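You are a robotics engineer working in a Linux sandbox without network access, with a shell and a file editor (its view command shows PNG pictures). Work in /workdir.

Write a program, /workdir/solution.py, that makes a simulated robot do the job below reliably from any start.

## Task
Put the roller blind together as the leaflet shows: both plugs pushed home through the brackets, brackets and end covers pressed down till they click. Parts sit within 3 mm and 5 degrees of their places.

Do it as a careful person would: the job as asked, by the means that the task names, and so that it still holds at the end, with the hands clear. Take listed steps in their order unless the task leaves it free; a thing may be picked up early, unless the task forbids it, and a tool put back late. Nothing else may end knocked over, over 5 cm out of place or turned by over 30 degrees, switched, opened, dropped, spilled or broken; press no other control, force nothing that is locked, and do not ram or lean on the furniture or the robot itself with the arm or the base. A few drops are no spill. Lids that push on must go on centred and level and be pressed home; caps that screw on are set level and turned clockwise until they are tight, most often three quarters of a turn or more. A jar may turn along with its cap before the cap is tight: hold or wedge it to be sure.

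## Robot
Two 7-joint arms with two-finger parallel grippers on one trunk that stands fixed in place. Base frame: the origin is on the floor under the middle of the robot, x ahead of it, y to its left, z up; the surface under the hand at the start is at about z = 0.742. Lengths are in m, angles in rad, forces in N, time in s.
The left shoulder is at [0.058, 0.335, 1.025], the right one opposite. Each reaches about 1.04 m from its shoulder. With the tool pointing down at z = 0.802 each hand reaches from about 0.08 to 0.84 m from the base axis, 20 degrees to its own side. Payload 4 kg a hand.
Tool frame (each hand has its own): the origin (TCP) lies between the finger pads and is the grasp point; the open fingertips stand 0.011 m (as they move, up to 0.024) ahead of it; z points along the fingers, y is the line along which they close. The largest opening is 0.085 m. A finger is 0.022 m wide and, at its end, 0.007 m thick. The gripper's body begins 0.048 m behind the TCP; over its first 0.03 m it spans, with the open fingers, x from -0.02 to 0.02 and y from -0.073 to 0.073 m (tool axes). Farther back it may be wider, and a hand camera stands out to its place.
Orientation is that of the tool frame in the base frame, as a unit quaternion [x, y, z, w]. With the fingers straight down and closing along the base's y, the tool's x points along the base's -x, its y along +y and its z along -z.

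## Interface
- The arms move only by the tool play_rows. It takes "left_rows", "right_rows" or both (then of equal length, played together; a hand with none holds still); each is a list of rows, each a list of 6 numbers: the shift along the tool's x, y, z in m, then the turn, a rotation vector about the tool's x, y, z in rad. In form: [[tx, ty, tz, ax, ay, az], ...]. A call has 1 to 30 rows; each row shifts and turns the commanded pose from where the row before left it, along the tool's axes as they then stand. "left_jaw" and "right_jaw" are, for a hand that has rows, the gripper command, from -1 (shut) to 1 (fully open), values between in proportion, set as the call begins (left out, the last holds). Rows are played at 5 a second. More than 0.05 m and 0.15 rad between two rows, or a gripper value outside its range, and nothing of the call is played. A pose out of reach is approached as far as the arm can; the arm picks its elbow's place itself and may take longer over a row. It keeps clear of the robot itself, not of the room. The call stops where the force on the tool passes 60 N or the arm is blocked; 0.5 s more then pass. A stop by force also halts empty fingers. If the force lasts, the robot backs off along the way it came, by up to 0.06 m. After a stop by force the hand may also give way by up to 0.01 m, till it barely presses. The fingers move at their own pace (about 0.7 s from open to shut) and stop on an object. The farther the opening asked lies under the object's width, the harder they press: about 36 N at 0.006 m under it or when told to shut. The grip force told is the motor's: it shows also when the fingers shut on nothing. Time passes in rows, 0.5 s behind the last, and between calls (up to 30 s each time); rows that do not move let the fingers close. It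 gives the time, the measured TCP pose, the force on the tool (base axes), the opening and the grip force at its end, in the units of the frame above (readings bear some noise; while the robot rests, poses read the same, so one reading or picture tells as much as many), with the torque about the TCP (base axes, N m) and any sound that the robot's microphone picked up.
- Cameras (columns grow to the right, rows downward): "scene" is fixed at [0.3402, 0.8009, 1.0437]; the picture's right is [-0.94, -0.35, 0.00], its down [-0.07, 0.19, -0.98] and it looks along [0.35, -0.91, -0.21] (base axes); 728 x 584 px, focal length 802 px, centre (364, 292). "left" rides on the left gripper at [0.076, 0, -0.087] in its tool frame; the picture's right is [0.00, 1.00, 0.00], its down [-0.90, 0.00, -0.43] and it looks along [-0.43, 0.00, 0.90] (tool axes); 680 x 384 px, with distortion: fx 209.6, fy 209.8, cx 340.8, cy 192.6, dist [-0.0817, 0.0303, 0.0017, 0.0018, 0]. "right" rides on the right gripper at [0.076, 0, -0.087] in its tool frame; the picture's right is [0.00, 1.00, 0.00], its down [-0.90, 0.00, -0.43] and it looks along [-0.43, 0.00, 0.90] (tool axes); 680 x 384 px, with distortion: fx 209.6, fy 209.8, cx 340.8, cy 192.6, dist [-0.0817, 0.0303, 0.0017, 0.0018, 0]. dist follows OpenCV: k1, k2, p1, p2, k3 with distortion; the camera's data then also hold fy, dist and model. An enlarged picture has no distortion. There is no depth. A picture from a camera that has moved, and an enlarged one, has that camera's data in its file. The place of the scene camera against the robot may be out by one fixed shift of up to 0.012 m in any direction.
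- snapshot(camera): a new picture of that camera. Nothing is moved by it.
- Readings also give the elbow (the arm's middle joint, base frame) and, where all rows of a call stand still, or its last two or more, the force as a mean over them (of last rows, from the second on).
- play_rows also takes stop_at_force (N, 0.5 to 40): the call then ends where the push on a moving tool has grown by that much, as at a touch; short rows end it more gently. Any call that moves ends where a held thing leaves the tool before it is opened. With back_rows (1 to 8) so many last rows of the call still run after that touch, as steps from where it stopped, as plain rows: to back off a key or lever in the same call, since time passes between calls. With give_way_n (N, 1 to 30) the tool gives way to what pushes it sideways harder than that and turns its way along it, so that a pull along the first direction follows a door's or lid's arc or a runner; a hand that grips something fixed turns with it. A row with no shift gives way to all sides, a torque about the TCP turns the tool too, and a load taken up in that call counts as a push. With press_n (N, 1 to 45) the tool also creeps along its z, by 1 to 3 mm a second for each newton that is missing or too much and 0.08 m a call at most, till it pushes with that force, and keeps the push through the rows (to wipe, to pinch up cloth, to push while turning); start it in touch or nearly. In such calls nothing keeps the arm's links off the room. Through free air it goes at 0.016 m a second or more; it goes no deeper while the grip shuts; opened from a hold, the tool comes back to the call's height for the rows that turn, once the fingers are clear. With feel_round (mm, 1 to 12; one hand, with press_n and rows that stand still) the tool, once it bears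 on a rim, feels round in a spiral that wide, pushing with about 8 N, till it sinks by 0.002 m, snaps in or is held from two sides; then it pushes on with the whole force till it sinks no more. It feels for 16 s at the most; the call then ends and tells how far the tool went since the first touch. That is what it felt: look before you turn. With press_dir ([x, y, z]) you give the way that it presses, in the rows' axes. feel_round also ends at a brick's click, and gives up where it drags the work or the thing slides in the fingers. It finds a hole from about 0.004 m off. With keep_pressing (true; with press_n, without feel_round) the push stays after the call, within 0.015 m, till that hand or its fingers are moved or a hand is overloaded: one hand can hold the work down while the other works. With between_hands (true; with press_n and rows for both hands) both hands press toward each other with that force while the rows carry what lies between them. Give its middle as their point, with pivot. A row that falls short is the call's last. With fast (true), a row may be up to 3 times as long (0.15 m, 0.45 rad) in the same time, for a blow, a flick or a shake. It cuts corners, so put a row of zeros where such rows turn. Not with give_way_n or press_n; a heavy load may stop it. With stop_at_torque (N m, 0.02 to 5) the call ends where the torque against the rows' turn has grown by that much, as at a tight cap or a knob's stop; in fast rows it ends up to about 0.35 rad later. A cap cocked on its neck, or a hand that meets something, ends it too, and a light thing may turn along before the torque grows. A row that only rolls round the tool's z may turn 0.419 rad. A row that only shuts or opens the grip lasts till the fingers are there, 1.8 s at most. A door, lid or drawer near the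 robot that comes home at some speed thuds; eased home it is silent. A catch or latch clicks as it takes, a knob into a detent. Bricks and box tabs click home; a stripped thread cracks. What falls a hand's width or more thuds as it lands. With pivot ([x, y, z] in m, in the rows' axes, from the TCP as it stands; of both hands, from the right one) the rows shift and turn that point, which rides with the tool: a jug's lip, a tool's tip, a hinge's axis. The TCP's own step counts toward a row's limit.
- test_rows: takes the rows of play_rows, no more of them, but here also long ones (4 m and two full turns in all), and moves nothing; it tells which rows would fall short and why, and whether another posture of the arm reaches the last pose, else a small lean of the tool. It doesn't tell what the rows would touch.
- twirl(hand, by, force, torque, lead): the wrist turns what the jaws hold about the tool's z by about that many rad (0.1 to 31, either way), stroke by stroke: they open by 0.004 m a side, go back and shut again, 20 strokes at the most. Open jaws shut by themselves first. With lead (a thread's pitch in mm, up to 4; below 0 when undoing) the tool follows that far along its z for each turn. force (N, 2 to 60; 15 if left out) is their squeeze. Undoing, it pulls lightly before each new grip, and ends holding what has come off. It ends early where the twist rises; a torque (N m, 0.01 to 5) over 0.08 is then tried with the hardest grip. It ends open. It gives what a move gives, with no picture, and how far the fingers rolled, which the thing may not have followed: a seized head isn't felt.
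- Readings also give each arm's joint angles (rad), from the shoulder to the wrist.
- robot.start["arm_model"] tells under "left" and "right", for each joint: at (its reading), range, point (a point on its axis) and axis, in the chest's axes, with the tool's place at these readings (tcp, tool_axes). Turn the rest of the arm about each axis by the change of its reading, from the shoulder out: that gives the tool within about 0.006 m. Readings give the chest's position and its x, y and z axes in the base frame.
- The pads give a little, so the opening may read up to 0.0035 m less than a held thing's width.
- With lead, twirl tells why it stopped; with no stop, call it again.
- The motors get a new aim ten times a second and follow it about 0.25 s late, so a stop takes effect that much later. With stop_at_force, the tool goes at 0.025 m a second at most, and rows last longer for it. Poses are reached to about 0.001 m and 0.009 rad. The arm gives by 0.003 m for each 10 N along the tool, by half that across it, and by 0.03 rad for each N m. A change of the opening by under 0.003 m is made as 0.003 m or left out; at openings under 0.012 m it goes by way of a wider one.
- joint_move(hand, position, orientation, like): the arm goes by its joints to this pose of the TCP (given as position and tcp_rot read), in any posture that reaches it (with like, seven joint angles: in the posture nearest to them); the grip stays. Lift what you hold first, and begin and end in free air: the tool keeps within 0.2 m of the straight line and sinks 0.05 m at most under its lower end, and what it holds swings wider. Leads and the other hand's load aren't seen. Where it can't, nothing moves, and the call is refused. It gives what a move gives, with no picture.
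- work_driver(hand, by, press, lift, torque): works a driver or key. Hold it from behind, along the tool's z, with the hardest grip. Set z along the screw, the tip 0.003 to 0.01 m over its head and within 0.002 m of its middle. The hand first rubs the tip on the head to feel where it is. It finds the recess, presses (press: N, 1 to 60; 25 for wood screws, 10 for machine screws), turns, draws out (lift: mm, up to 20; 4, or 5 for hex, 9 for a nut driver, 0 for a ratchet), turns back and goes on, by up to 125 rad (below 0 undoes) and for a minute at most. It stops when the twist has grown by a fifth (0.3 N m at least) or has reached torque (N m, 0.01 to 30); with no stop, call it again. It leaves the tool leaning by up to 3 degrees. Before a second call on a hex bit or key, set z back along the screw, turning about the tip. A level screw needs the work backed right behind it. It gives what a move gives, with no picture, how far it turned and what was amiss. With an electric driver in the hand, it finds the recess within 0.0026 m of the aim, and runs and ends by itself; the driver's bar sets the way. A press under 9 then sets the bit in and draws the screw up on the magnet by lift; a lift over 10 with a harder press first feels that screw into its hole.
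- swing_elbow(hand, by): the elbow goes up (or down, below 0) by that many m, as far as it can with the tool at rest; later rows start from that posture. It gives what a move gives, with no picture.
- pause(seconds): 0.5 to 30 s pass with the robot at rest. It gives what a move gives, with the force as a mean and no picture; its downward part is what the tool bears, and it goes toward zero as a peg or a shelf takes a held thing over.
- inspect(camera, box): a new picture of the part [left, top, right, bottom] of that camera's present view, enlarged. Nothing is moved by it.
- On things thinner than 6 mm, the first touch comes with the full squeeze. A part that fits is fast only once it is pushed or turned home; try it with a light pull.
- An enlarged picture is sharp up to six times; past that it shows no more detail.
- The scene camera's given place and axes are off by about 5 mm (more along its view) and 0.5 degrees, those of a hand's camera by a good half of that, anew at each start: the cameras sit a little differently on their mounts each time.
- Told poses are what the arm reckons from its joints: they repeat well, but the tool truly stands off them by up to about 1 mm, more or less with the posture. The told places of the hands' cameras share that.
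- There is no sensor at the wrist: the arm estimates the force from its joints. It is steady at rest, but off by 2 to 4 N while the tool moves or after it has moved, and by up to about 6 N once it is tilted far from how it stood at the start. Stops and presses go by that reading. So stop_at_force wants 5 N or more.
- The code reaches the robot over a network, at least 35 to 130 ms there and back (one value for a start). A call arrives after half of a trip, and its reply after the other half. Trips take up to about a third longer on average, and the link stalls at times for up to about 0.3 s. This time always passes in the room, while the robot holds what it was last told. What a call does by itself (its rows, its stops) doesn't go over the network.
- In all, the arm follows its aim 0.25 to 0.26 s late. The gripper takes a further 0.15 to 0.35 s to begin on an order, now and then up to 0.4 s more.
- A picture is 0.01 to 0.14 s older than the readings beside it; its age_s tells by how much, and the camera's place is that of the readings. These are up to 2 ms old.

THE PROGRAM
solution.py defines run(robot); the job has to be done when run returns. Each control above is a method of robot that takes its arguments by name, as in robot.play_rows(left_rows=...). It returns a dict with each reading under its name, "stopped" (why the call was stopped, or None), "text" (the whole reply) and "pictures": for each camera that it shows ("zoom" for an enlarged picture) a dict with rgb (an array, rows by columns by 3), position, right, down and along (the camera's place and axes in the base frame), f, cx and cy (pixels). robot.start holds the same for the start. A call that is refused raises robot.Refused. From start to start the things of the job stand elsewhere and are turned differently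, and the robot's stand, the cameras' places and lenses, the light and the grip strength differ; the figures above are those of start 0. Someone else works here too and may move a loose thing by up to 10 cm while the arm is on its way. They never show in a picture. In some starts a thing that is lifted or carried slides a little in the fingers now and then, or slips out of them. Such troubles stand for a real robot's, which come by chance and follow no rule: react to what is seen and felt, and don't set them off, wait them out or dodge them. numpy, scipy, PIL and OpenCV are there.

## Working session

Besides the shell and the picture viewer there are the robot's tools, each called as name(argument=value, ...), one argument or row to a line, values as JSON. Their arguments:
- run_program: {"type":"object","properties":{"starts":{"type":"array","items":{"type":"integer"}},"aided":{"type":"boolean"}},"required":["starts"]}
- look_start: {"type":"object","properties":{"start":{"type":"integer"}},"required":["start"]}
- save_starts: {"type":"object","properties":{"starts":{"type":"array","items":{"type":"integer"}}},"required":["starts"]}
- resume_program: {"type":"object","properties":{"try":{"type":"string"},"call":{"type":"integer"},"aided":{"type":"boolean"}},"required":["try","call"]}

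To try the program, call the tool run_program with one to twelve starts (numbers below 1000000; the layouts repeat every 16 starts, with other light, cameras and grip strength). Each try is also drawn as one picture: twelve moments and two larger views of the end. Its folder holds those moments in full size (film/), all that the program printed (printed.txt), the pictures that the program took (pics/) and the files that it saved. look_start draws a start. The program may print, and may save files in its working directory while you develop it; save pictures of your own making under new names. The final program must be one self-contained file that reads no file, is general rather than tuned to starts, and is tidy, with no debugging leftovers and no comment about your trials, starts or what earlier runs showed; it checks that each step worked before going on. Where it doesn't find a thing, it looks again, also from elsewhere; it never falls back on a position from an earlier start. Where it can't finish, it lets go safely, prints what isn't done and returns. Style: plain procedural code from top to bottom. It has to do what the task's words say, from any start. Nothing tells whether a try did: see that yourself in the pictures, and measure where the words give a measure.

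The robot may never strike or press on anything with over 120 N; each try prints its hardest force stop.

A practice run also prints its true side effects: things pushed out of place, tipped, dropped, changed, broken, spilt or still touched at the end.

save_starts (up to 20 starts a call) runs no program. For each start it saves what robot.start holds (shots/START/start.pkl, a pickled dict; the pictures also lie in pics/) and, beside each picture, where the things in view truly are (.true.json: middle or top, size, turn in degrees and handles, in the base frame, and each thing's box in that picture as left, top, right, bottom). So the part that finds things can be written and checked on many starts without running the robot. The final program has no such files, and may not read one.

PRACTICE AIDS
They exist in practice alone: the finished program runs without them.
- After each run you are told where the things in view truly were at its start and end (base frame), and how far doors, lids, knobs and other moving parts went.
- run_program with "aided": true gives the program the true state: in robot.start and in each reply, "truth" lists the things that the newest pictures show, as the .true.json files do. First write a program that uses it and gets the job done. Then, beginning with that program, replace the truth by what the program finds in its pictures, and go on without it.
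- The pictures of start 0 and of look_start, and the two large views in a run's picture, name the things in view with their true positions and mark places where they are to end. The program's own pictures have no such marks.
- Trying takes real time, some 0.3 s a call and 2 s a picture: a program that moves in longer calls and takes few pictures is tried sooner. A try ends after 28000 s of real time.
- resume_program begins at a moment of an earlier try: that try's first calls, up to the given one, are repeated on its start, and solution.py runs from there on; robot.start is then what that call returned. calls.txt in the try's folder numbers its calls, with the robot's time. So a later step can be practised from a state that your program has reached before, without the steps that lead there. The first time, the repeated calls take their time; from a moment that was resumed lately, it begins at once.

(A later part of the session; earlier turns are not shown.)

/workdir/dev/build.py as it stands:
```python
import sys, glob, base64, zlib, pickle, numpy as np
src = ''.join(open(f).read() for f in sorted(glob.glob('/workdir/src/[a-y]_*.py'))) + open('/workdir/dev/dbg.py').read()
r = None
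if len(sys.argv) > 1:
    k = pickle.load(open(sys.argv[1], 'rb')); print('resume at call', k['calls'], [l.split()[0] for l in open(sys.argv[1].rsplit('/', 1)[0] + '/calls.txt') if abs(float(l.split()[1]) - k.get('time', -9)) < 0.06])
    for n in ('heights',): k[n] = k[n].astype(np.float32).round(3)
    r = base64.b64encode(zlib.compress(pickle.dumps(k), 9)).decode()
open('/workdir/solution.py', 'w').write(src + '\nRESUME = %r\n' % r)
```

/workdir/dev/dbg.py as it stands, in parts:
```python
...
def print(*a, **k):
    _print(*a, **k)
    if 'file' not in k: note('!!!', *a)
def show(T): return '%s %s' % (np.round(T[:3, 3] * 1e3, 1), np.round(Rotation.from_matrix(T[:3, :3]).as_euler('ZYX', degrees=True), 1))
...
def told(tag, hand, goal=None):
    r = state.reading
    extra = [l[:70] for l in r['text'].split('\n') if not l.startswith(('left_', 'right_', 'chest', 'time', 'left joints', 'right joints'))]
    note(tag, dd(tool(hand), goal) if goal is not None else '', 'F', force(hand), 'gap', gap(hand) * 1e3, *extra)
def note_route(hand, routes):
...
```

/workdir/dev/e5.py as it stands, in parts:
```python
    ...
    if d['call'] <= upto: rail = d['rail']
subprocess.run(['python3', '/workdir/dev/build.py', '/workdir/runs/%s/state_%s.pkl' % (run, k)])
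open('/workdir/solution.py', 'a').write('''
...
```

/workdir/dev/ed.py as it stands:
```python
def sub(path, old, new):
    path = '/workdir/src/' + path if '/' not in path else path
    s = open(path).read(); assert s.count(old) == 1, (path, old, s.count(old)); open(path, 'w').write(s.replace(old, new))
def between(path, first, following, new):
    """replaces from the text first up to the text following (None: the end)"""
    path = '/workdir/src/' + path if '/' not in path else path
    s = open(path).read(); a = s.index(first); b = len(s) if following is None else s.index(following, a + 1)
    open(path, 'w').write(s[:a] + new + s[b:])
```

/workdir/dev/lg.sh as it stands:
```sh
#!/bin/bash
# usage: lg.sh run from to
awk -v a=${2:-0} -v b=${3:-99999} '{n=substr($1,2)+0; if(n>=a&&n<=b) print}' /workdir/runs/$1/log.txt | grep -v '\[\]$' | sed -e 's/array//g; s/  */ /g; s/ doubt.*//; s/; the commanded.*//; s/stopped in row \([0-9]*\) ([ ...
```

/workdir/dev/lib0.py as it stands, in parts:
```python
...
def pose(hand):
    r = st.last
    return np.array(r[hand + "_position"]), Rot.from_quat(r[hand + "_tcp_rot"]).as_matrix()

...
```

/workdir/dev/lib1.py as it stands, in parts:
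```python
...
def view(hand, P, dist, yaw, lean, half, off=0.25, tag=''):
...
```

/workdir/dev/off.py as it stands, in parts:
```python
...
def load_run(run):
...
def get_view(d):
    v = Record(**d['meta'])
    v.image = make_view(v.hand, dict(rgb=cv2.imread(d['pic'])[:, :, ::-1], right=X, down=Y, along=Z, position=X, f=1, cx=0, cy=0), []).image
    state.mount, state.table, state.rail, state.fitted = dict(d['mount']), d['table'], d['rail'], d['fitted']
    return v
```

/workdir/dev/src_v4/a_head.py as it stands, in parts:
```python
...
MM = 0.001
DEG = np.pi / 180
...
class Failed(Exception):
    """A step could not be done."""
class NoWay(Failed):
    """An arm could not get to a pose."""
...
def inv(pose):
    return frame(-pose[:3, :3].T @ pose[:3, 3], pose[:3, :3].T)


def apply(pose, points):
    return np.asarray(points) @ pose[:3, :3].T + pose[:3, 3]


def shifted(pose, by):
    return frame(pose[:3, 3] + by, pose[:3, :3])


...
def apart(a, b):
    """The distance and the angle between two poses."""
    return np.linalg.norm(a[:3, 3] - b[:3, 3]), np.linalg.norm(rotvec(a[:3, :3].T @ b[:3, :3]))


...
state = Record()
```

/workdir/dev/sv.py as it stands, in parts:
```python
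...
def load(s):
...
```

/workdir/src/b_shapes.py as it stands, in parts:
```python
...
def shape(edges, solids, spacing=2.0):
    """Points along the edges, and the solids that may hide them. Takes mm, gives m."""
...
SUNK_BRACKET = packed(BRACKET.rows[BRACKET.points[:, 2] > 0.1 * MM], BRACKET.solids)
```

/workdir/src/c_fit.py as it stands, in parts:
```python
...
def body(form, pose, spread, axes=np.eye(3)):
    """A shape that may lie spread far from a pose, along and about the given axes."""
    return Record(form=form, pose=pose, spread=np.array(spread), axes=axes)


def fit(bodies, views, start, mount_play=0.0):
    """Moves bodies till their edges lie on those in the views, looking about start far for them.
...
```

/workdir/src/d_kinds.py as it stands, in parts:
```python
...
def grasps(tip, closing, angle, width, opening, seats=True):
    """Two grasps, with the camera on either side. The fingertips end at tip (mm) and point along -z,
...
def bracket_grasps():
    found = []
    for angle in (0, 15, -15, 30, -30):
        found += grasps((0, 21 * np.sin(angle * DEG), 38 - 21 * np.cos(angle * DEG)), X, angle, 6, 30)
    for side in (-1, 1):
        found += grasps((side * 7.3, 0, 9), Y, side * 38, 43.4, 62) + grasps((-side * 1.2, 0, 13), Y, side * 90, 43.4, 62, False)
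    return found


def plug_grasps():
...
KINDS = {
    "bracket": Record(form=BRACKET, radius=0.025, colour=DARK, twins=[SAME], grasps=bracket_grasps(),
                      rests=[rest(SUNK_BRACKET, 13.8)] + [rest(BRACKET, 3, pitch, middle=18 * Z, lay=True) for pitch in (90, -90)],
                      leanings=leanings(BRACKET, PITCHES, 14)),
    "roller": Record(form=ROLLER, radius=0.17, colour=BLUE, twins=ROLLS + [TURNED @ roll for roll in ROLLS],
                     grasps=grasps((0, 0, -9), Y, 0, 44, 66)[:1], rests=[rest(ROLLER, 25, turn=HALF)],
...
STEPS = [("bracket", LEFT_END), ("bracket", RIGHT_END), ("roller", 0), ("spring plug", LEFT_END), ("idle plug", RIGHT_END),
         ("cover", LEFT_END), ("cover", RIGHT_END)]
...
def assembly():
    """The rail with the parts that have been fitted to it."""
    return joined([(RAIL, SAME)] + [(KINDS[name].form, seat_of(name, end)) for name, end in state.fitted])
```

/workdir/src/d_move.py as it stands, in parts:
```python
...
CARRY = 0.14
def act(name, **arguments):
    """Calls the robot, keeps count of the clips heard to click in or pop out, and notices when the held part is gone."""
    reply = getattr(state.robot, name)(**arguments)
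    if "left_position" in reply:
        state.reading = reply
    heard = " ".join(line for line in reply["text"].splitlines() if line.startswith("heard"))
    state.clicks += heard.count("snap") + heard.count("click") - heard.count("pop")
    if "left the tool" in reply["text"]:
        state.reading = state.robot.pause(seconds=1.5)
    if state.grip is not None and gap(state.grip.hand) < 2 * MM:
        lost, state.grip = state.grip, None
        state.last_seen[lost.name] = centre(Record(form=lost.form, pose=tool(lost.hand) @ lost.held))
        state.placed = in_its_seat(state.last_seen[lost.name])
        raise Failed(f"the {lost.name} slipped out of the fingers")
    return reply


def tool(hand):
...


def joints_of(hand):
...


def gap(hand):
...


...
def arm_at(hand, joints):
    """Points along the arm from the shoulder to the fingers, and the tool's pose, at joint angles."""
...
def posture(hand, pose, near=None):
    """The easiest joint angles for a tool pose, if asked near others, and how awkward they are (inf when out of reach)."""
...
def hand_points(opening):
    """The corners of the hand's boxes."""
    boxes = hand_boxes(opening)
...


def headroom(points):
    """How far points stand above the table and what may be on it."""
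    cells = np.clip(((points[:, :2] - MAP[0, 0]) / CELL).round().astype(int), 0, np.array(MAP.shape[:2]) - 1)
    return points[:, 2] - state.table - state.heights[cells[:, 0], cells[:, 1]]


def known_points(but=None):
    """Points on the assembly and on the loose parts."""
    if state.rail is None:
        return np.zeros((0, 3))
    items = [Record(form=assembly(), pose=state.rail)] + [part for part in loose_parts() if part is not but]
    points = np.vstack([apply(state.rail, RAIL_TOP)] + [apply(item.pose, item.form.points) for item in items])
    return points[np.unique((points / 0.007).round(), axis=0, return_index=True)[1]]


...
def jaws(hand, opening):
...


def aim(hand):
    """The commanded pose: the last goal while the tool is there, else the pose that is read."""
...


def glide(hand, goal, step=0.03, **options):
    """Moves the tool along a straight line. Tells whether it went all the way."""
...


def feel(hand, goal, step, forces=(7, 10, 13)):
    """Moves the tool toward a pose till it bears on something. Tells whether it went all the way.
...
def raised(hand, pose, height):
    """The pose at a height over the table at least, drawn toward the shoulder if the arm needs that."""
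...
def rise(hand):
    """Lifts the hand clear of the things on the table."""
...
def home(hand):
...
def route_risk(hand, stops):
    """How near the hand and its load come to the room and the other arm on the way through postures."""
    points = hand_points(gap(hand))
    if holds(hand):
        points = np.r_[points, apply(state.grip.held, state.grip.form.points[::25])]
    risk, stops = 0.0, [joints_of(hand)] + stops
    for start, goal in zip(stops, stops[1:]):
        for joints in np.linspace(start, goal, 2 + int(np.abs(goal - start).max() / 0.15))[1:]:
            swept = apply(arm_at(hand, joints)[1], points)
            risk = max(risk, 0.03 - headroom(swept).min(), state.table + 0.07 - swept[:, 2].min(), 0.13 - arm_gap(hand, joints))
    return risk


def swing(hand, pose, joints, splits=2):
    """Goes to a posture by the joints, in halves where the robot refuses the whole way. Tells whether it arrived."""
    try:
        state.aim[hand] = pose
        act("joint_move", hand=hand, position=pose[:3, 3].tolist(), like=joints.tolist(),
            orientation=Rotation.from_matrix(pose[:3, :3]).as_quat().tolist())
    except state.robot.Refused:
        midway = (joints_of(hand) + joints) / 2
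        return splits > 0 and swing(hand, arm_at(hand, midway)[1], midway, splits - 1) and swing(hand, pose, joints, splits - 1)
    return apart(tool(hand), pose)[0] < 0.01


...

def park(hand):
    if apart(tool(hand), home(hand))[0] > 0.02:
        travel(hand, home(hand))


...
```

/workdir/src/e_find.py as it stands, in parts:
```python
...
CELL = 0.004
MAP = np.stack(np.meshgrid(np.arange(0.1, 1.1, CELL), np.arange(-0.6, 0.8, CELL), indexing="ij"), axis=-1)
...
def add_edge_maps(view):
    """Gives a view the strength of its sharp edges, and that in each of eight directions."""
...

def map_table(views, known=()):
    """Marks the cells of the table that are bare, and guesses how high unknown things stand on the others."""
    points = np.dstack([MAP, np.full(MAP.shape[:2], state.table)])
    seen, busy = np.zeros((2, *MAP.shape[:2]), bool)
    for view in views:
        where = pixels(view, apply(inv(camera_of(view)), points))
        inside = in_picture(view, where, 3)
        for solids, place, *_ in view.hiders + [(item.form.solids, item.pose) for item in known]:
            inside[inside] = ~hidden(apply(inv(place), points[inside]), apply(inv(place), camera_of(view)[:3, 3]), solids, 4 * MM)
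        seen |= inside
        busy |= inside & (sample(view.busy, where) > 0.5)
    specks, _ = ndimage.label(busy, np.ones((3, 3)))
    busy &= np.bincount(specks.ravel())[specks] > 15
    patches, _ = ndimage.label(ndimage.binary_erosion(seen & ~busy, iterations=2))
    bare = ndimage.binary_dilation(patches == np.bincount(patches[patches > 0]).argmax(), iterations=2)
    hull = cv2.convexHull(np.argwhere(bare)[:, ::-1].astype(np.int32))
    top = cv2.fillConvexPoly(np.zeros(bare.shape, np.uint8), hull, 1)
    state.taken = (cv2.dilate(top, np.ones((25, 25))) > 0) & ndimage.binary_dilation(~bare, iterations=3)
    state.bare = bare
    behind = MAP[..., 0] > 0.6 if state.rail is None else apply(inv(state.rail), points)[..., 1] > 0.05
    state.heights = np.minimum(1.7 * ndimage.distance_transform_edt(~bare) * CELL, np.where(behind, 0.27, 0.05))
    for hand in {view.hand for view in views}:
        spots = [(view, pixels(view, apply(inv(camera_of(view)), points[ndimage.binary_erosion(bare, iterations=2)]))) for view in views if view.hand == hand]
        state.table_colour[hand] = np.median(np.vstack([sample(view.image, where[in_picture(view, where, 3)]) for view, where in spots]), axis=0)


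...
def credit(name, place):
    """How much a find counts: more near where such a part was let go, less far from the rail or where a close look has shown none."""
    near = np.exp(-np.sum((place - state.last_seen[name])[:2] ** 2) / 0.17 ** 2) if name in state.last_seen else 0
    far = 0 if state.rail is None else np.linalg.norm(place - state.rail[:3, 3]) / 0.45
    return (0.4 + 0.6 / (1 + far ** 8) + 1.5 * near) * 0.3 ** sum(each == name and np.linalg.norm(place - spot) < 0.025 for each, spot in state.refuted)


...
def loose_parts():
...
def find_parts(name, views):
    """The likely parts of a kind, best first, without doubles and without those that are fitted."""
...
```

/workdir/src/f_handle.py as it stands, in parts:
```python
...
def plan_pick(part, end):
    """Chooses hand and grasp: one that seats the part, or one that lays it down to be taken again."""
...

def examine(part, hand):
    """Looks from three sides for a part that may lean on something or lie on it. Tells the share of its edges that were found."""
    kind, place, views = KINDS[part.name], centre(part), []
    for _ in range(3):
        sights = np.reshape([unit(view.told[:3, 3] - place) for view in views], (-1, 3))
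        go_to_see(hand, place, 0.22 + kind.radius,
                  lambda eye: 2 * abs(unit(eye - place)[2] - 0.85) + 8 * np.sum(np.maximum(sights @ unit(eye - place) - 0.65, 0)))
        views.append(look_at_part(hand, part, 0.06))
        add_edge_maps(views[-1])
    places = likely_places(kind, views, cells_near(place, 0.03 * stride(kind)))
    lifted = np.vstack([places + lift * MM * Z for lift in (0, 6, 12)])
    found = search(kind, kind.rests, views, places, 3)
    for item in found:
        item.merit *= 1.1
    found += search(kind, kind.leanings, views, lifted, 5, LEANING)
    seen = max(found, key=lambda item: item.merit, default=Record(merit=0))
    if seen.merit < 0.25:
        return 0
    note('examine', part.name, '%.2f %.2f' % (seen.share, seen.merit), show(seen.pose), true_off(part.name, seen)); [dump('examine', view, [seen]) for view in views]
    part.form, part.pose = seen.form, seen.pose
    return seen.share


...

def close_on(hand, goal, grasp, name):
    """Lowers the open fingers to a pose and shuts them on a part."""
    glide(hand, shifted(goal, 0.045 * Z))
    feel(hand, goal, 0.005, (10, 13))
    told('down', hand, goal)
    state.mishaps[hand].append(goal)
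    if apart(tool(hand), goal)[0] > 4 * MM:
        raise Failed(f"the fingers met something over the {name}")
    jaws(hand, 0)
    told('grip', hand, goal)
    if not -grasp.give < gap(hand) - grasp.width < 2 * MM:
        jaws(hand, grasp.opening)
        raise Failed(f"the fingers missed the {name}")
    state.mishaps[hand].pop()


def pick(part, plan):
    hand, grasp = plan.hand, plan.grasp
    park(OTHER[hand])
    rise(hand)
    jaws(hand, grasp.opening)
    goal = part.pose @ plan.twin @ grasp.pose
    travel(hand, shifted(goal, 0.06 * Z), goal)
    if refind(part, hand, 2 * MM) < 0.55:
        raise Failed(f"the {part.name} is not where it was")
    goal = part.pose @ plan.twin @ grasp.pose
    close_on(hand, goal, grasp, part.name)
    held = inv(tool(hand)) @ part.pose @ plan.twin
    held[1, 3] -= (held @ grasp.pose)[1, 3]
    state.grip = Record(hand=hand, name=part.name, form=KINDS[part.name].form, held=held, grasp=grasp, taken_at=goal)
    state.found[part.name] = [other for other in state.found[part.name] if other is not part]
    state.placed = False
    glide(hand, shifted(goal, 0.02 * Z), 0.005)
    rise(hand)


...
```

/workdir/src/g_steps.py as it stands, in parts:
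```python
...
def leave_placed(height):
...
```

View /tmp/m.jpg

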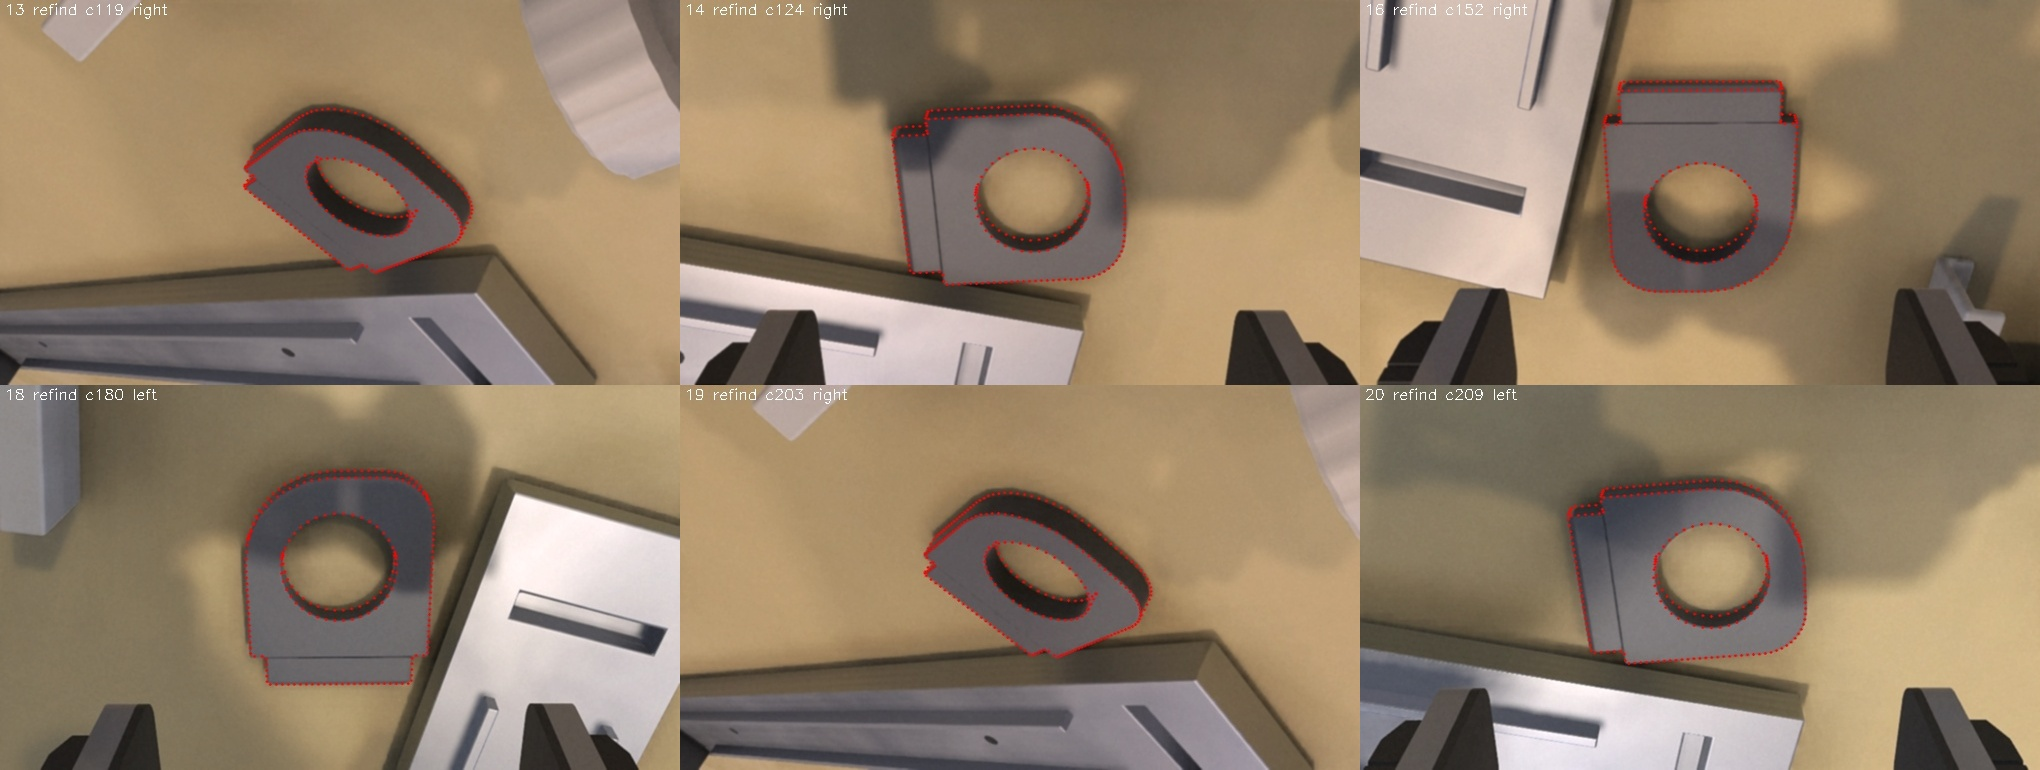

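```bash
cd /workdir && cp -r src dev/src_v5 && cat > /tmp/e.py <<'E'
exec(open('/workdir/dev/ed.py').read())
# plausibility in examine
sub('f_handle.py', '''def examine(part, hand):''', '''def buried(item, hiders):
    """Whether a body lies partly inside the table or other things, as no real part can."""
    points = apply(item.pose, item.form.points)
    inside = [np.all(apply(inv(place), points) @ normals.T < offsets - 2 * MM, axis=1) for solids, place, _ in hiders for normals, offsets in solids]
    return np.any([points[:, 2] < state.table - 4 * MM, *inside], axis=0).mean() > 0.15


def examine(part, hand):''')
sub('f_handle.py', '''    seen = max(found, key=lambda item: item.merit, default=Record(merit=0))
''', '''    found = [item for item in found if item.length > 9 * kind.radius and not buried(item, views[-1].hiders)]
    seen = max(found, key=lambda item: item.merit, default=Record(merit=0))
''')
sub('f_handle.py', "'%.2f %.2f' % (seen.share, seen.merit)", "'%.2f %.2f L%.0f' % (seen.share, seen.merit, seen.length / kind.radius)")
# credit
sub('e_find.py', '''less far from the rail or where a close look has shown none."""''', '''less far off or where a close look has shown none."""''')
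sub('e_find.py', "far = 0 if state.rail is None else", "far = np.linalg.norm(place[:2]) / 0.85 if state.rail is None else")
# wall
sub('e_find.py', '''    state.heights = np.minimum(1.7 * ndimage.distance_transform_edt(~bare) * CELL, np.where(behind, 0.27, 0.05))
''', '''    inward = ndimage.distance_transform_edt(~bare) * CELL
    bulky = ndimage.distance_transform_edt(inward < 0.06) * CELL < 0.06
    state.heights = np.minimum(1.7 * inward + 4 * ndimage.distance_transform_edt(bulky) * CELL, np.where(behind, 0.27, 0.05))
''')
# ring grasp
sub('d_kinds.py', '''43.4, 62, False)
    return found''', '''43.4, 62, False)
        for wall in (-14.8, 14.8):
            found += grasps((-side * 1.2, wall, 23), Y, side * 90, 13.8, 22.5, False)
    return found''')
# closing
between('f_handle.py', 'def close_on(', 'def pick(', '''def close_on(hand, goal, grasp, name):
    """Lowers the open fingers to a pose and shuts them on a part. Gives the opening that they have without it.
    The fingertips advance as they shut, so near the table they shut no farther than a firm grip needs."""
    glide(hand, shifted(goal, 0.045 * Z))
    feel(hand, goal, 0.005, (10, 13))
    told('down', hand, goal)
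    state.mishaps[hand].append(goal)
    if apart(tool(hand), goal)[0] > 4 * MM:
        raise Failed(f"the fingers met something over the {name}")
    empty = 0.0 if apply(goal, hand_points(0.01))[:, 2].min() > state.table else max(grasp.width - 0.01, 0.0)
    jaws(hand, empty)
    told('grip', hand, goal)
    if gap(hand) < empty + 2 * MM or not -grasp.give < gap(hand) - grasp.width < 2 * MM:
        jaws(hand, grasp.opening)
        raise Failed(f"the fingers missed the {name}")
    state.mishaps[hand].pop()
    return empty


''')
sub('f_handle.py', '''    close_on(hand, goal, grasp, part.name)
    held''', '''    empty = close_on(hand, goal, grasp, part.name)
    held''')
sub('f_handle.py', "grasp=grasp, taken_at=goal)", "grasp=grasp, empty=empty, taken_at=goal)")
sub('d_move.py', "gap(state.grip.hand) < 2 * MM:", "gap(state.grip.hand) < state.grip.empty + 2 * MM:")
# travel
between('d_move.py', 'def swing(', 'def park(', '''def routes_to(hand, goal, like):
    """The safest ways to a tool pose, the best first. Each is a list of poses with their postures."""
    drawn = [shifted(pose, [min(0.45 - pose[0, 3], 0), 0, max(state.table + 0.24 - pose[2, 3], 0)]) for pose in (tool(hand), goal)]
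    routes = []
    for extra, poses in enumerate([[goal], [drawn[0], goal], [drawn[1], goal], [*drawn, goal], [home(hand), goal]]):
        stops, costs = zip(*[posture(hand, pose, joints_of(hand) if pose is drawn[0] else like) for pose in poses])
        if sum(costs) < np.inf:
            routes.append((route_risk(hand, list(stops)) + 0.002 * (extra + sum(costs)), list(zip(poses, stops))))
    if not routes:
        raise Failed(f"the {hand} arm doesn't reach")
    note_route(hand, routes)
    routes.sort(key=lambda route: route[0])
    return [route for risk, route in routes if risk < routes[0][0] + 0.02]


def swing(hand, pose, joints, part, splits=2):
    """Goes to a posture by the joints, first a part of the way where the robot refuses the whole. Tells whether it arrived."""
    try:
        state.aim[hand] = pose
        act("joint_move", hand=hand, position=pose[:3, 3].tolist(), like=joints.tolist(),
            orientation=Rotation.from_matrix(pose[:3, :3]).as_quat().tolist())
    except state.robot.Refused:
        midway = joints_of(hand) + part * (joints - joints_of(hand))
        return splits > 0 and all(swing(hand, *stop, part, splits - 1) for stop in ((arm_at(hand, midway)[1], midway), (pose, joints)))
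    return apart(tool(hand), pose)[0] < 0.01


def travel(hand, goal, toward=None):
    """Brings the tool to a pose through free air, in a posture that suits the pose it goes toward next."""
    rise(hand)
    like = posture(hand, goal if toward is None else toward)[0]
    over = raised(hand, goal, CARRY)
    for attempt, part in enumerate((0.5, 0.7, 0.3)):
        routes = routes_to(hand, over, like)
        if all(swing(hand, *stop, part) for stop in routes[attempt % len(routes)]):
            break
    else:
        if apart(tool(hand), over)[1] < 1.7 and route_risk(hand, [posture(hand, over, joints_of(hand))[0]]) <= 0:
            glide(hand, over)
        if apart(tool(hand), over)[0] > 0.01 or apart(tool(hand), over)[1] > 0.05:
            state.mishaps[hand].append(goal)
            raise NoWay(f"the {hand} arm finds no way")
    if apart(over, goal)[0] > MM and not feel(hand, goal, 0.005, (10, 13)):
        raise Failed(f"the {hand} hand met something on its way down")


''')
E
python3 /tmp/e.py; cat > /tmp/t.py <<'E'
exec(open('/workdir/dev/off.py').read())
np.set_printoptions(suppress=True, precision=2, linewidth=200, legacy='1.25')
def setup(run, k):
    keep = pickle.load(open('/workdir/keep/%s/state_%d.pkl' % (run, k), 'rb'))
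    keep['found'] = {n: [Record(name=n, pose=p, form=SUNK_BRACKET if w else KINDS[n].form, merit=m, rank=m) for p, w, m in ps] for n, ps in keep['found'].items()}
    vars(state).update(keep)
    return load_run('../keep/' + run)
def resurvey(L, c, name):
    views = [get_view(L[k]) for k in [k for k in L if k <= c][-6:]]
    for v in views: add_edge_maps(v)
    map_table(views); state.found[name] = find_parts(name, views)
    map_table(views, [Record(form=assembly(), pose=state.rail)] + loose_parts())
    return state.found[name][0]
def close(L, c, part):
    v = get_view(L[c]); part.pose = fit([body(part.form, part.pose, [0.01, 0.01, 0.0006, DEG, DEG, 15 * DEG])], [v], 3 * MM).pose
def tell(part, end):
    t = time.time(); p = plan_pick(part, end); g = part.pose @ p.twin @ p.grasp.pose
    print(show(g), 'w', p.grasp.width, 'room %.3f' % headroom(apply(g, hand_points(p.grasp.opening))).min(), '%.0fs' % (time.time() - t))
if __name__ == '__main__':
    L = setup('041_start34', 1); part = resurvey(L, 115, 'bracket'); close(L, 124, part); tell(part, 1)
    L = setup('041_start44', 1); part = resurvey(L, 186, 'bracket'); close(L, 195, part); tell(part, 1)
    L = setup('041_start43', 6); part = resurvey(L, 486, 'cover'); close(L, 490, part); tell(part, 1)
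    cv2.imwrite('/tmp/m.jpg', cv2.resize((state.heights / 0.27 * 255).astype(np.uint8)[::-1, ::-1], None, fx=2, fy=2))
E
cp /tmp/t.py dev/t12.py; python3 dev/t12.py
```

```text
bracket [(0.85, 0.5, 0.5, array([ 0.57, -0.12])), (0.38, 0.09, 0.09, array([ 0.55, -0.12])), (0.47, 0.1, 0.08, array([ 0.62, -0.35]))]
plan bracket right [16] cost 4.29 [675.6 -51.  741.9] [-150.   90.    0.]
[ 585.2 -125.3  766.4] [102.6   0.1 179.2] w 0.013800000000000002 room -0.044 5s
bracket [(0.51, 0.22, 0.16, array([ 0.71, -0.34])), (0.53, 0.21, 0.14, array([ 0.73, -0.36])), (0.78, 0.14, 0.14, array([0.55, 0.17])), (0.55, 0.16, 0.12, array([ 0.74, -0.33]))]
plan bracket right [19] cost 0.56 None
[ 691.6 -337.   776.7] [-175.9   38.3 -180. ] w 0.0434 room 0.006 0s
cover [(0.89, 0.75, 0.71, array([ 0.69, -0.1 ])), (0.51, 0.18, 0.1, array([ 0.41, -0.42])), (0.6, 0.14, 0.08, array([ 0.52, -0.4 ]))]
plan cover right [] cost 5.48 [560.  -60.  759.9] [  0.7  90.  -85.5]
[682.6 -93.4 782.8] [-176.3   19.8 -158.9] w 0.048 room -0.002 9s/workdir/dev/t12.py:17: UserWarning: Gimbal lock detected. Setting third angle to zero since it is not possible to uniquely determine all angles.
  t = time.time(); p = plan_pick(part, end); g = part.pose @ p.twin @ p.grasp.pose
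```

View /tmp/m.jpg

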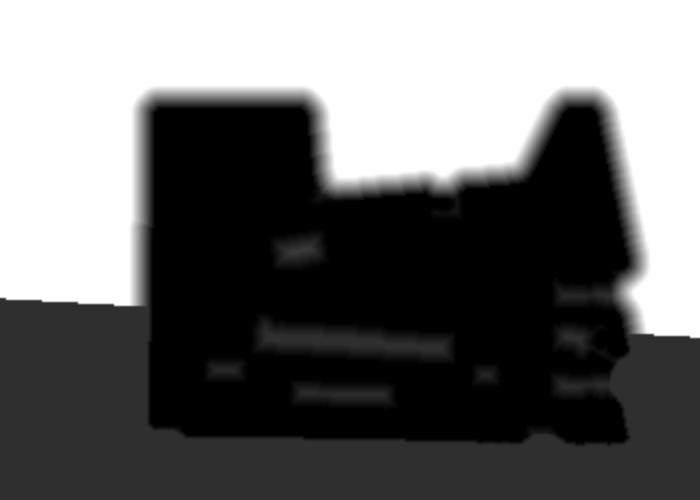

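```bash
cd /workdir && cat > /tmp/e.py <<'E'
exec(open('/workdir/dev/ed.py').read())
between('e_find.py', '    behind = MAP[..., 0] > 0.6 if', '    for hand in {view.hand for view in views}:', '''    state.heights = guess_heights(~bare, known)
''')
sub('e_find.py', '''def map_table(views, known=()):
    """Marks the cells of the table that are bare, and guesses how high unknown things stand on the others."""''', '''def cells_of(points):
    return tuple(np.clip(((points[:, :2] - MAP[0, 0]) / CELL).round().astype(int), 0, np.array(MAP.shape[:2]) - 1).T)


def guess_heights(covered, known):
    """How high unknown things may stand on the covered cells: the wider, the higher, and behind the rail as high as the leaflet."""
    marks = np.zeros(covered.shape, bool)
    for item in known:
        marks[cells_of(apply(item.pose, item.form.points))] = True
    inward = ndimage.distance_transform_edt(covered & ~ndimage.binary_fill_holes(ndimage.binary_dilation(marks, iterations=3)), CELL)
    bulky = ndimage.distance_transform_edt(inward < 0.06, CELL) < 0.06
    behind = MAP[..., 0] > 0.6 if state.rail is None else (MAP - state.rail[:2, 3]) @ state.rail[:2, 1] > 0.05
    return np.minimum(1.7 * inward + 4 * ndimage.distance_transform_edt(bulky, CELL), np.where(behind, 0.27, 0.05))


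def map_table(views, known=()):
    """Marks the cells of the table that are bare and those on which something may lie, and takes the table's colour."""''')
between('d_move.py', '    cells = np.clip(((points[:, :2]', 'def known_points', '''    return points[:, 2] - state.table - state.heights[cells_of(points)]


''')
sub('d_move.py', 'state.table + 0.07 - swept', 'state.table + 0.08 - swept')
E
python3 /tmp/e.py; python3 dev/t12.py 2>&1 | grep -v -E "^(bracket|cover) |Gimbal|t = time"; python3 dev/t11.py 3 11 12 2>&1 | tail -3
```

```text
plan bracket right [16] cost 1.42 [655.6 -31.  741.9] [-150.   90.    0.]
[ 585.2 -125.3  766.4] [102.6   0.1 179.2] w 0.013800000000000002 room 0.003 2s
plan bracket right [0] cost 0.12 None
[ 712.2 -335.5  791.6] [ -85.9   -0.  -179.7] w 0.006 room 0.019 0s
plan cover right [] cost 5.18 [580.  -80.  759.9] [  0.7  90.  -85.5]
[682.6 -93.4 782.8] [-176.3   19.8 -158.9] w 0.048 room 0.002 9s
3 rail err 6 0.71/0.46 0.52/0.21 0.49/0.19 | bra 0.47 0.45 | rol 0.78 x0.47 | spr 0.42 | idl 0.52 | cov 0.71 0.57 x0.11 20s
11 rail err 2 0.71/0.45 0.59/0.29 0.57/0.28 | bra 0.61 0.46 x0.18 | rol 0.75 x0.36 | spr 0.78 x0.17 | idl 0.60 x0.16 | cov 0.66 0.55 x0.32 22s
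12 rail err 2 0.72/0.51 0.57/0.29 0.56/0.26 | bra 0.50 0.45 x0.26 | rol 0.76 x0.38 | spr 0.34 x0.15 | idl 0.63 x0.18 | cov 0.88 0.75 x0.25 24s
```

```bash
cd /workdir && sed -n 100,105p runs/041_start34/calls.txt | tr '\n' ';'; sed -n 470,478p runs/041_start43/calls.txt | tr '\n' ';'; cat >> dev/dbg.py <<'E'
_checkpoint = checkpoint
def checkpoint():
    _checkpoint()
    if len(state.fitted) >= STOP: del STEPS[STOP:]
E
cat > /tmp/e.py <<'E'
exec(open('/workdir/dev/ed.py').read())
sub('/workdir/dev/build.py', "'\\nRESUME = %r\\n' % r)", "'\\nRESUME = %r\\nSTOP = %s\\n' % (r, os.environ.get('STOP', 9)) + (open(os.environ['HOOK']).read() if 'HOOK' in os.environ else ''))")
sub('/workdir/dev/build.py', 'import sys,', 'import os, sys,')
E
python3 /tmp/e.py; STOP=2 python3 dev/build.py runs/041_start34/state_1.pkl
```

```text
100 266.9 s play_rows;101 269.2 s joint_move;102 271.3 s pause;103 278.5 s joint_move;104 280.3 s play_rows;105 288.1 s joint_move;470 1099.8 s inspect;471 1102.3 s joint_move;472 1102.4 s inspect;473 1110.5 s joint_move;474 1110.6 s inspect;475 1116.5 s joint_move;476 1120.9 s joint_move;477 1120.9 s inspect;478 1121.0 s inspect;resume at call 88 ['87']
```

resume_program(
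  try="041_start34",
  call=103,
  aided=true,
)

```text
start 34: the program ran to its end; ended at 484 s after 93 calls; force stops 0; side effects: none; picture: runs/042_start34/film.png
truly, at the start (base frame, m): blind rail middle [0.518, 0.053, 0.748], turned -91.0 degrees; blind roller middle [0.401, 0.05, 0.767], turned -92.0 degrees; spring plug middle [0.367, 0.382, 0.756], turned 72.0 degrees; idle plug middle [0.605, -0.236, 0.756], turned 90.0 degrees; blind bracket middle [0.603, 0.279, 0.77], turned -59.0 degrees; blind bracket middle [0.628, 0.236, 0.77], turned -59.0 degrees; end cover middle [0.651, 0.099, 0.751], turned 77.0 degrees; end cover middle [0.663, -0.14, 0.751], turned -163.0 degrees; plug rest middle [0.463, -0.19, 0.747], turned -89.0 degrees; plug rest middle [0.401, 0.315, 0.747], turned 66.0 degrees; roller rest middle [0.401, 0.05, 0.744], turned -92.0 degrees; bracket rest middle [0.616, 0.257, 0.745], turned -59.0 degrees; backup power module middle [0.45, -0.343, 0.757], turned -89.0 degrees; data module middle [0.54, -0.341, 0.757], turned -89.0 degrees; switch module middle [0.63, -0.34, 0.757], turned -89.0 degrees; network module middle [0.452, -0.423, 0.757], turned -89.0 degrees
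truly, at the end (base frame, m): blind rail middle [0.518, 0.053, 0.748], turned -92.0 degrees; blind roller middle [0.401, 0.05, 0.767], turned -92.0 degrees; spring plug middle [0.367, 0.382, 0.756], turned 72.0 degrees; idle plug middle [0.605, -0.236, 0.756], turned 90.0 degrees; blind bracket middle [0.523, 0.228, 0.77], turned -91.0 degrees; blind bracket middle [0.513, -0.121, 0.77], turned -91.0 degrees; end cover middle [0.651, 0.099, 0.751], turned 77.0 degrees; end cover middle [0.663, -0.14, 0.751], turned -163.0 degrees; socket strip cover middle [0.446, -0.678, 0.756], turned -89.0 degrees; network module middle [0.452, -0.423, 0.757], turned -89.0 degrees; water filter middle [0.078, 0.637, 0.793], turned 1.0 degrees; backup power module middle [0.45, -0.343, 0.757], turned -89.0 degrees; power module middle [0.542, -0.421, 0.757], turned -89.0 degrees; plug rest middle [0.401, 0.315, 0.747], turned 66.0 degrees; socket strip base middle [0.576, -0.676, 0.759], turned -89.0 degrees; tank lid middle [0.06, 0.786, 0.746], turned 1.0 degrees
Trying again: no bracket is to be seen
```

```bash
cd /workdir && W=150 dev/lg.sh 042_start34 | grep -E "plan|down|grip|laid|RISK|refind|examine"; cat > /tmp/hook.py <<'E'
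_drive = drive_plug
_once = set()
def drive_plug(hand, end, to_go, twist):
    if end not in _once:
        _once.add(end); return _drive(hand, end, to_go - (0.012 if end < 0 else 0.008), twist)
    _drive(hand, end, to_go, twist)
_ptc = press_till_click
def press_till_click(hand, forces):
    key = STEPS[len(state.fitted)]
    if key not in _once:
        _once.add(key); leave_placed(0.07); raise Failed('injected')
    _ptc(hand, forces)
E
HOOK=/tmp/hook.py python3 dev/build.py
```

```text
[90 283s] refind bracket left 0.18 [-0.8 -0.4 0. ][-0.1 -0. -0.4] true[105.9 9.1 4.8]
[115 348s] refind bracket right 0.81 [-0.4 0.4 -0.5][ 0.8 0.1 -0.1] true[-0.4 1.2 0.6]
[115 348s] plan bracket right [16] cost 1.46 [655.6 -31. 741.9] [-150. 90. 0.]
[120 360s] refind bracket right 0.82 [ 0.1 -1.2 0.1][ 0.3 0.3 -0.2] true[-0.4 -0.1 0.5]
[122 364s] down [0.2 0. 0.1][-0.1 0. 0. ] F [0.9 1.4 2.2] gap 22.4
[123 366s] grip [ 0.1 0. -0.1][-0.1 0. 0. ] F [0.9 1.3 2.2] gap 13.3
[129 385s] laid [0.7 0.2 0.8][ 0.3 -0.3 0.1] F [1.6 0.9 3.1] gap 13.3 stop26: touch
[134 390s] refind bracket right 0.66 [1.1 0.5 1.2][-1.4 2.9 0.4] true[0.9 1.2 2.1]
[134 390s] plan bracket right [10] cost 0.07 None
[138 400s] refind bracket right 0.73 [-1.8 -0.9 0.1][-0.1 0.1 -0.2] true[-0.9 0.4 2.2]
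[140 404s] down [-0.5 0.2 -0.7][ 0. -0.2 0.1] F [-0.4 -1.3 2. ] gap 62.6
[141 406s] grip [-0.5 0.2 -0.4][ 0.1 -0. 0.1] F [-0.3 -1.4 2. ] gap 43.2
[148 424s] RISK left room 0.188 low 0.188 arm 0.064 1 [ 478.5 -158. 959.7] [-30.7 3.4 153.4]
[171 461s] RISK left room 0.187 low 0.200 arm 0.048 1 [300. 570. 988.9] [ 0. -8.6 180. ]
```

run_program(
  starts=[43,48,56],
  aided=true,
)

```text
start 43: the program ran to its end; ended at 1579 s after 669 calls; force stops 0; side effects: none; picture: runs/043_start43/film.png
truly, at the start (base frame, m): blind rail middle [0.411, 0.088, 0.757], turned -93.0 degrees; blind roller middle [0.309, 0.116, 0.776], turned -92.0 degrees; spring plug middle [0.279, 0.424, 0.765], turned -78.0 degrees; idle plug middle [0.269, -0.122, 0.765], turned 83.0 degrees; blind bracket middle [0.591, 0.228, 0.779], turned -80.0 degrees; blind bracket middle [0.6, 0.179, 0.779], turned -80.0 degrees; end cover middle [0.505, -0.003, 0.761], turned 171.0 degrees; end cover middle [0.538, -0.133, 0.761], turned 154.0 degrees; plug rest middle [0.356, 0.347, 0.756], turned 89.0 degrees; plug rest middle [0.347, -0.175, 0.756], turned -91.0 degrees; roller rest middle [0.309, 0.116, 0.754], turned -92.0 degrees; bracket rest middle [0.596, 0.203, 0.754], turned -80.0 degrees; data module middle [0.42, -0.328, 0.767], turned -91.0 degrees; backup power module middle [0.33, -0.327, 0.767], turned -91.0 degrees
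truly, at the end (base frame, m): blind rail middle [0.413, 0.091, 0.757], turned -93.0 degrees; blind roller middle [0.413, 0.091, 0.784], turned -93.0 degrees; spring plug middle [0.423, 0.247, 0.784], turned -93.0 degrees; idle plug middle [0.403, -0.078, 0.784], turned -93.0 degrees; blind bracket middle [0.403, -0.083, 0.779], turned -93.0 degrees; end cover middle [0.424, 0.272, 0.786], turned 86.0 degrees; end cover middle [0.402, -0.089, 0.786], turned -93.0 degrees; socket strip cover middle [0.314, -0.662, 0.766], turned -91.0 degrees; network module middle [0.328, -0.407, 0.767], turned -91.0 degrees; socket strip base middle [0.444, -0.664, 0.769], turned -91.0 degrees; power module middle [0.418, -0.408, 0.767], turned -91.0 degrees; plug rest middle [0.356, 0.347, 0.756], turned 89.0 degrees; backup power module middle [0.33, -0.327, 0.767], turned -91.0 degrees; screen module middle [0.508, -0.41, 0.767], turned -91.0 degrees; data module middle [0.42, -0.328, 0.767], turned -91.0 degrees; water filter middle [-0.011, 0.664, 0.802], turned -1.0 degrees
Trying again: injected
Trying again: injected
Trying again: the fingers missed the roller
Trying again: injected
Trying again: injected

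start 48: the program ran to its end; ended at 1658 s after 718 calls; force stops 0; side effects: none; picture: runs/043_start48/film.png
truly, at the start (base frame, m): blind rail middle [0.646, 0.036, 0.751], turned -90.0 degrees; blind roller middle [0.504, 0.071, 0.77], turned -98.0 degrees; spring plug middle [0.691, 0.341, 0.759], turned -157.0 degrees; idle plug middle [0.654, -0.238, 0.759], turned -104.0 degrees; blind bracket middle [0.746, 0.218, 0.773], turned -84.0 degrees; blind bracket middle [0.751, 0.168, 0.773], turned -84.0 degrees; end cover middle [0.737, 0.049, 0.755], turned 159.0 degrees; end cover middle [0.731, -0.165, 0.755], turned 45.0 degrees; plug rest middle [0.561, 0.321, 0.75], turned 87.0 degrees; plug rest middle [0.529, -0.2, 0.75], turned -93.0 degrees; bracket rest middle [0.748, 0.193, 0.748], turned -84.0 degrees; roller rest middle [0.504, 0.071, 0.748], turned -98.0 degrees; backup power module middle [0.505, -0.351, 0.761], turned -93.0 degrees; data module middle [0.595, -0.356, 0.761], turned -93.0 degrees
truly, at the end (base frame, m): blind rail middle [0.645, 0.027, 0.751], turned -90.0 degrees; blind roller middle [0.645, 0.026, 0.778], turned -90.0 degrees; idle plug middle [0.644, -0.143, 0.778], turned -91.0 degrees; end cover middle [0.647, 0.207, 0.78], turned -91.0 degrees; end cover middle [0.644, -0.154, 0.78], turned -89.0 degrees; water filter middle [0.208, 0.654, 0.796], turned -3.0 degrees; socket strip cover middle [0.475, -0.685, 0.76], turned -93.0 degrees; cup grid middle [0.096, 0.631, 0.75], turned -3.0 degrees; network module middle [0.5, -0.431, 0.761], turned -93.0 degrees; tank lid middle [0.202, 0.805, 0.75], turned -3.0 degrees; water tank middle [0.097, 0.811, 0.805], turned -3.0 degrees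; backup power module middle [0.505, -0.351, 0.761], turned -93.0 degrees; drip tray middle [-0.004, 0.637, 0.753], turned -3.0 degrees; power module middle [0.59, -0.436, 0.761], turned -93.0 degrees; socket strip base middle [0.604, -0.692, 0.762], turned -93.0 degrees; data module middle [0.595, -0.356, 0.761], turned -93.0 degrees
Trying again: the bracket has shifted in the fingers
Trying again: injected
Trying again: injected
Trying again: the cover slipped out of the fingers
Trying again: injected
Trying again: injected

start 56: the program ran to its end; ended at 1537 s after 657 calls; force stops 0; side effects: none; picture: runs/043_start56/film.png
truly, at the start (base frame, m): blind rail middle [0.447, 0.206, 0.752], turned -93.0 degrees; blind roller middle [0.329, 0.171, 0.771], turned -80.0 degrees; spring plug middle [0.434, 0.511, 0.76], turned -25.0 degrees; idle plug middle [0.554, -0.051, 0.76], turned 8.0 degrees; blind bracket middle [0.559, 0.309, 0.774], turned -108.0 degrees; blind bracket middle [0.544, 0.261, 0.774], turned -108.0 degrees; end cover middle [0.56, 0.171, 0.756], turned -109.0 degrees; end cover middle [0.452, -0.126, 0.756], turned 53.0 degrees; plug rest middle [0.358, -0.069, 0.751], turned -88.0 degrees; roller rest middle [0.329, 0.171, 0.749], turned -80.0 degrees; backup power module middle [0.349, -0.222, 0.762], turned -88.0 degrees; data module middle [0.439, -0.218, 0.762], turned -88.0 degrees; plug rest middle [0.336, 0.452, 0.751], turned 92.0 degrees; switch module middle [0.529, -0.215, 0.762], turned -88.0 degrees; network module middle [0.352, -0.302, 0.762], turned -88.0 degrees; power module middle [0.442, -0.298, 0.762], turned -88.0 degrees
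truly, at the end (base frame, m): blind rail middle [0.445, 0.201, 0.752], turned -92.0 degrees; blind roller middle [0.445, 0.2, 0.779], turned -92.0 degrees; spring plug middle [0.451, 0.357, 0.779], turned -91.0 degrees; idle plug middle [0.44, 0.031, 0.779], turned -92.0 degrees; blind bracket middle [0.439, 0.026, 0.774], turned -92.0 degrees; blind bracket middle [0.451, 0.375, 0.774], turned -91.0 degrees; end cover middle [0.439, 0.02, 0.781], turned -92.0 degrees; end cover middle [0.451, 0.381, 0.781], turned 88.0 degrees; socket strip cover middle [0.352, -0.557, 0.761], turned -88.0 degrees; plug rest middle [0.334, 0.452, 0.751], turned 93.0 degrees; socket strip base middle [0.482, -0.552, 0.763], turned -88.0 degrees; network module middle [0.352, -0.302, 0.762], turned -88.0 degrees; screw rest middle [0.363, -0.832, 0.751], turned -88.0 degrees; phone charger middle [0.453, -0.828, 0.78], turned -88.0 degrees; power module middle [0.442, -0.298, 0.762], turned -88.0 degrees; plug rest middle [0.513, -0.826, 0.755], turned -88.0 degrees
Trying again: injected
Trying again: injected
Trying again: the spring plug slipped out of the fingers
Trying again: injected
Trying again: injected
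```

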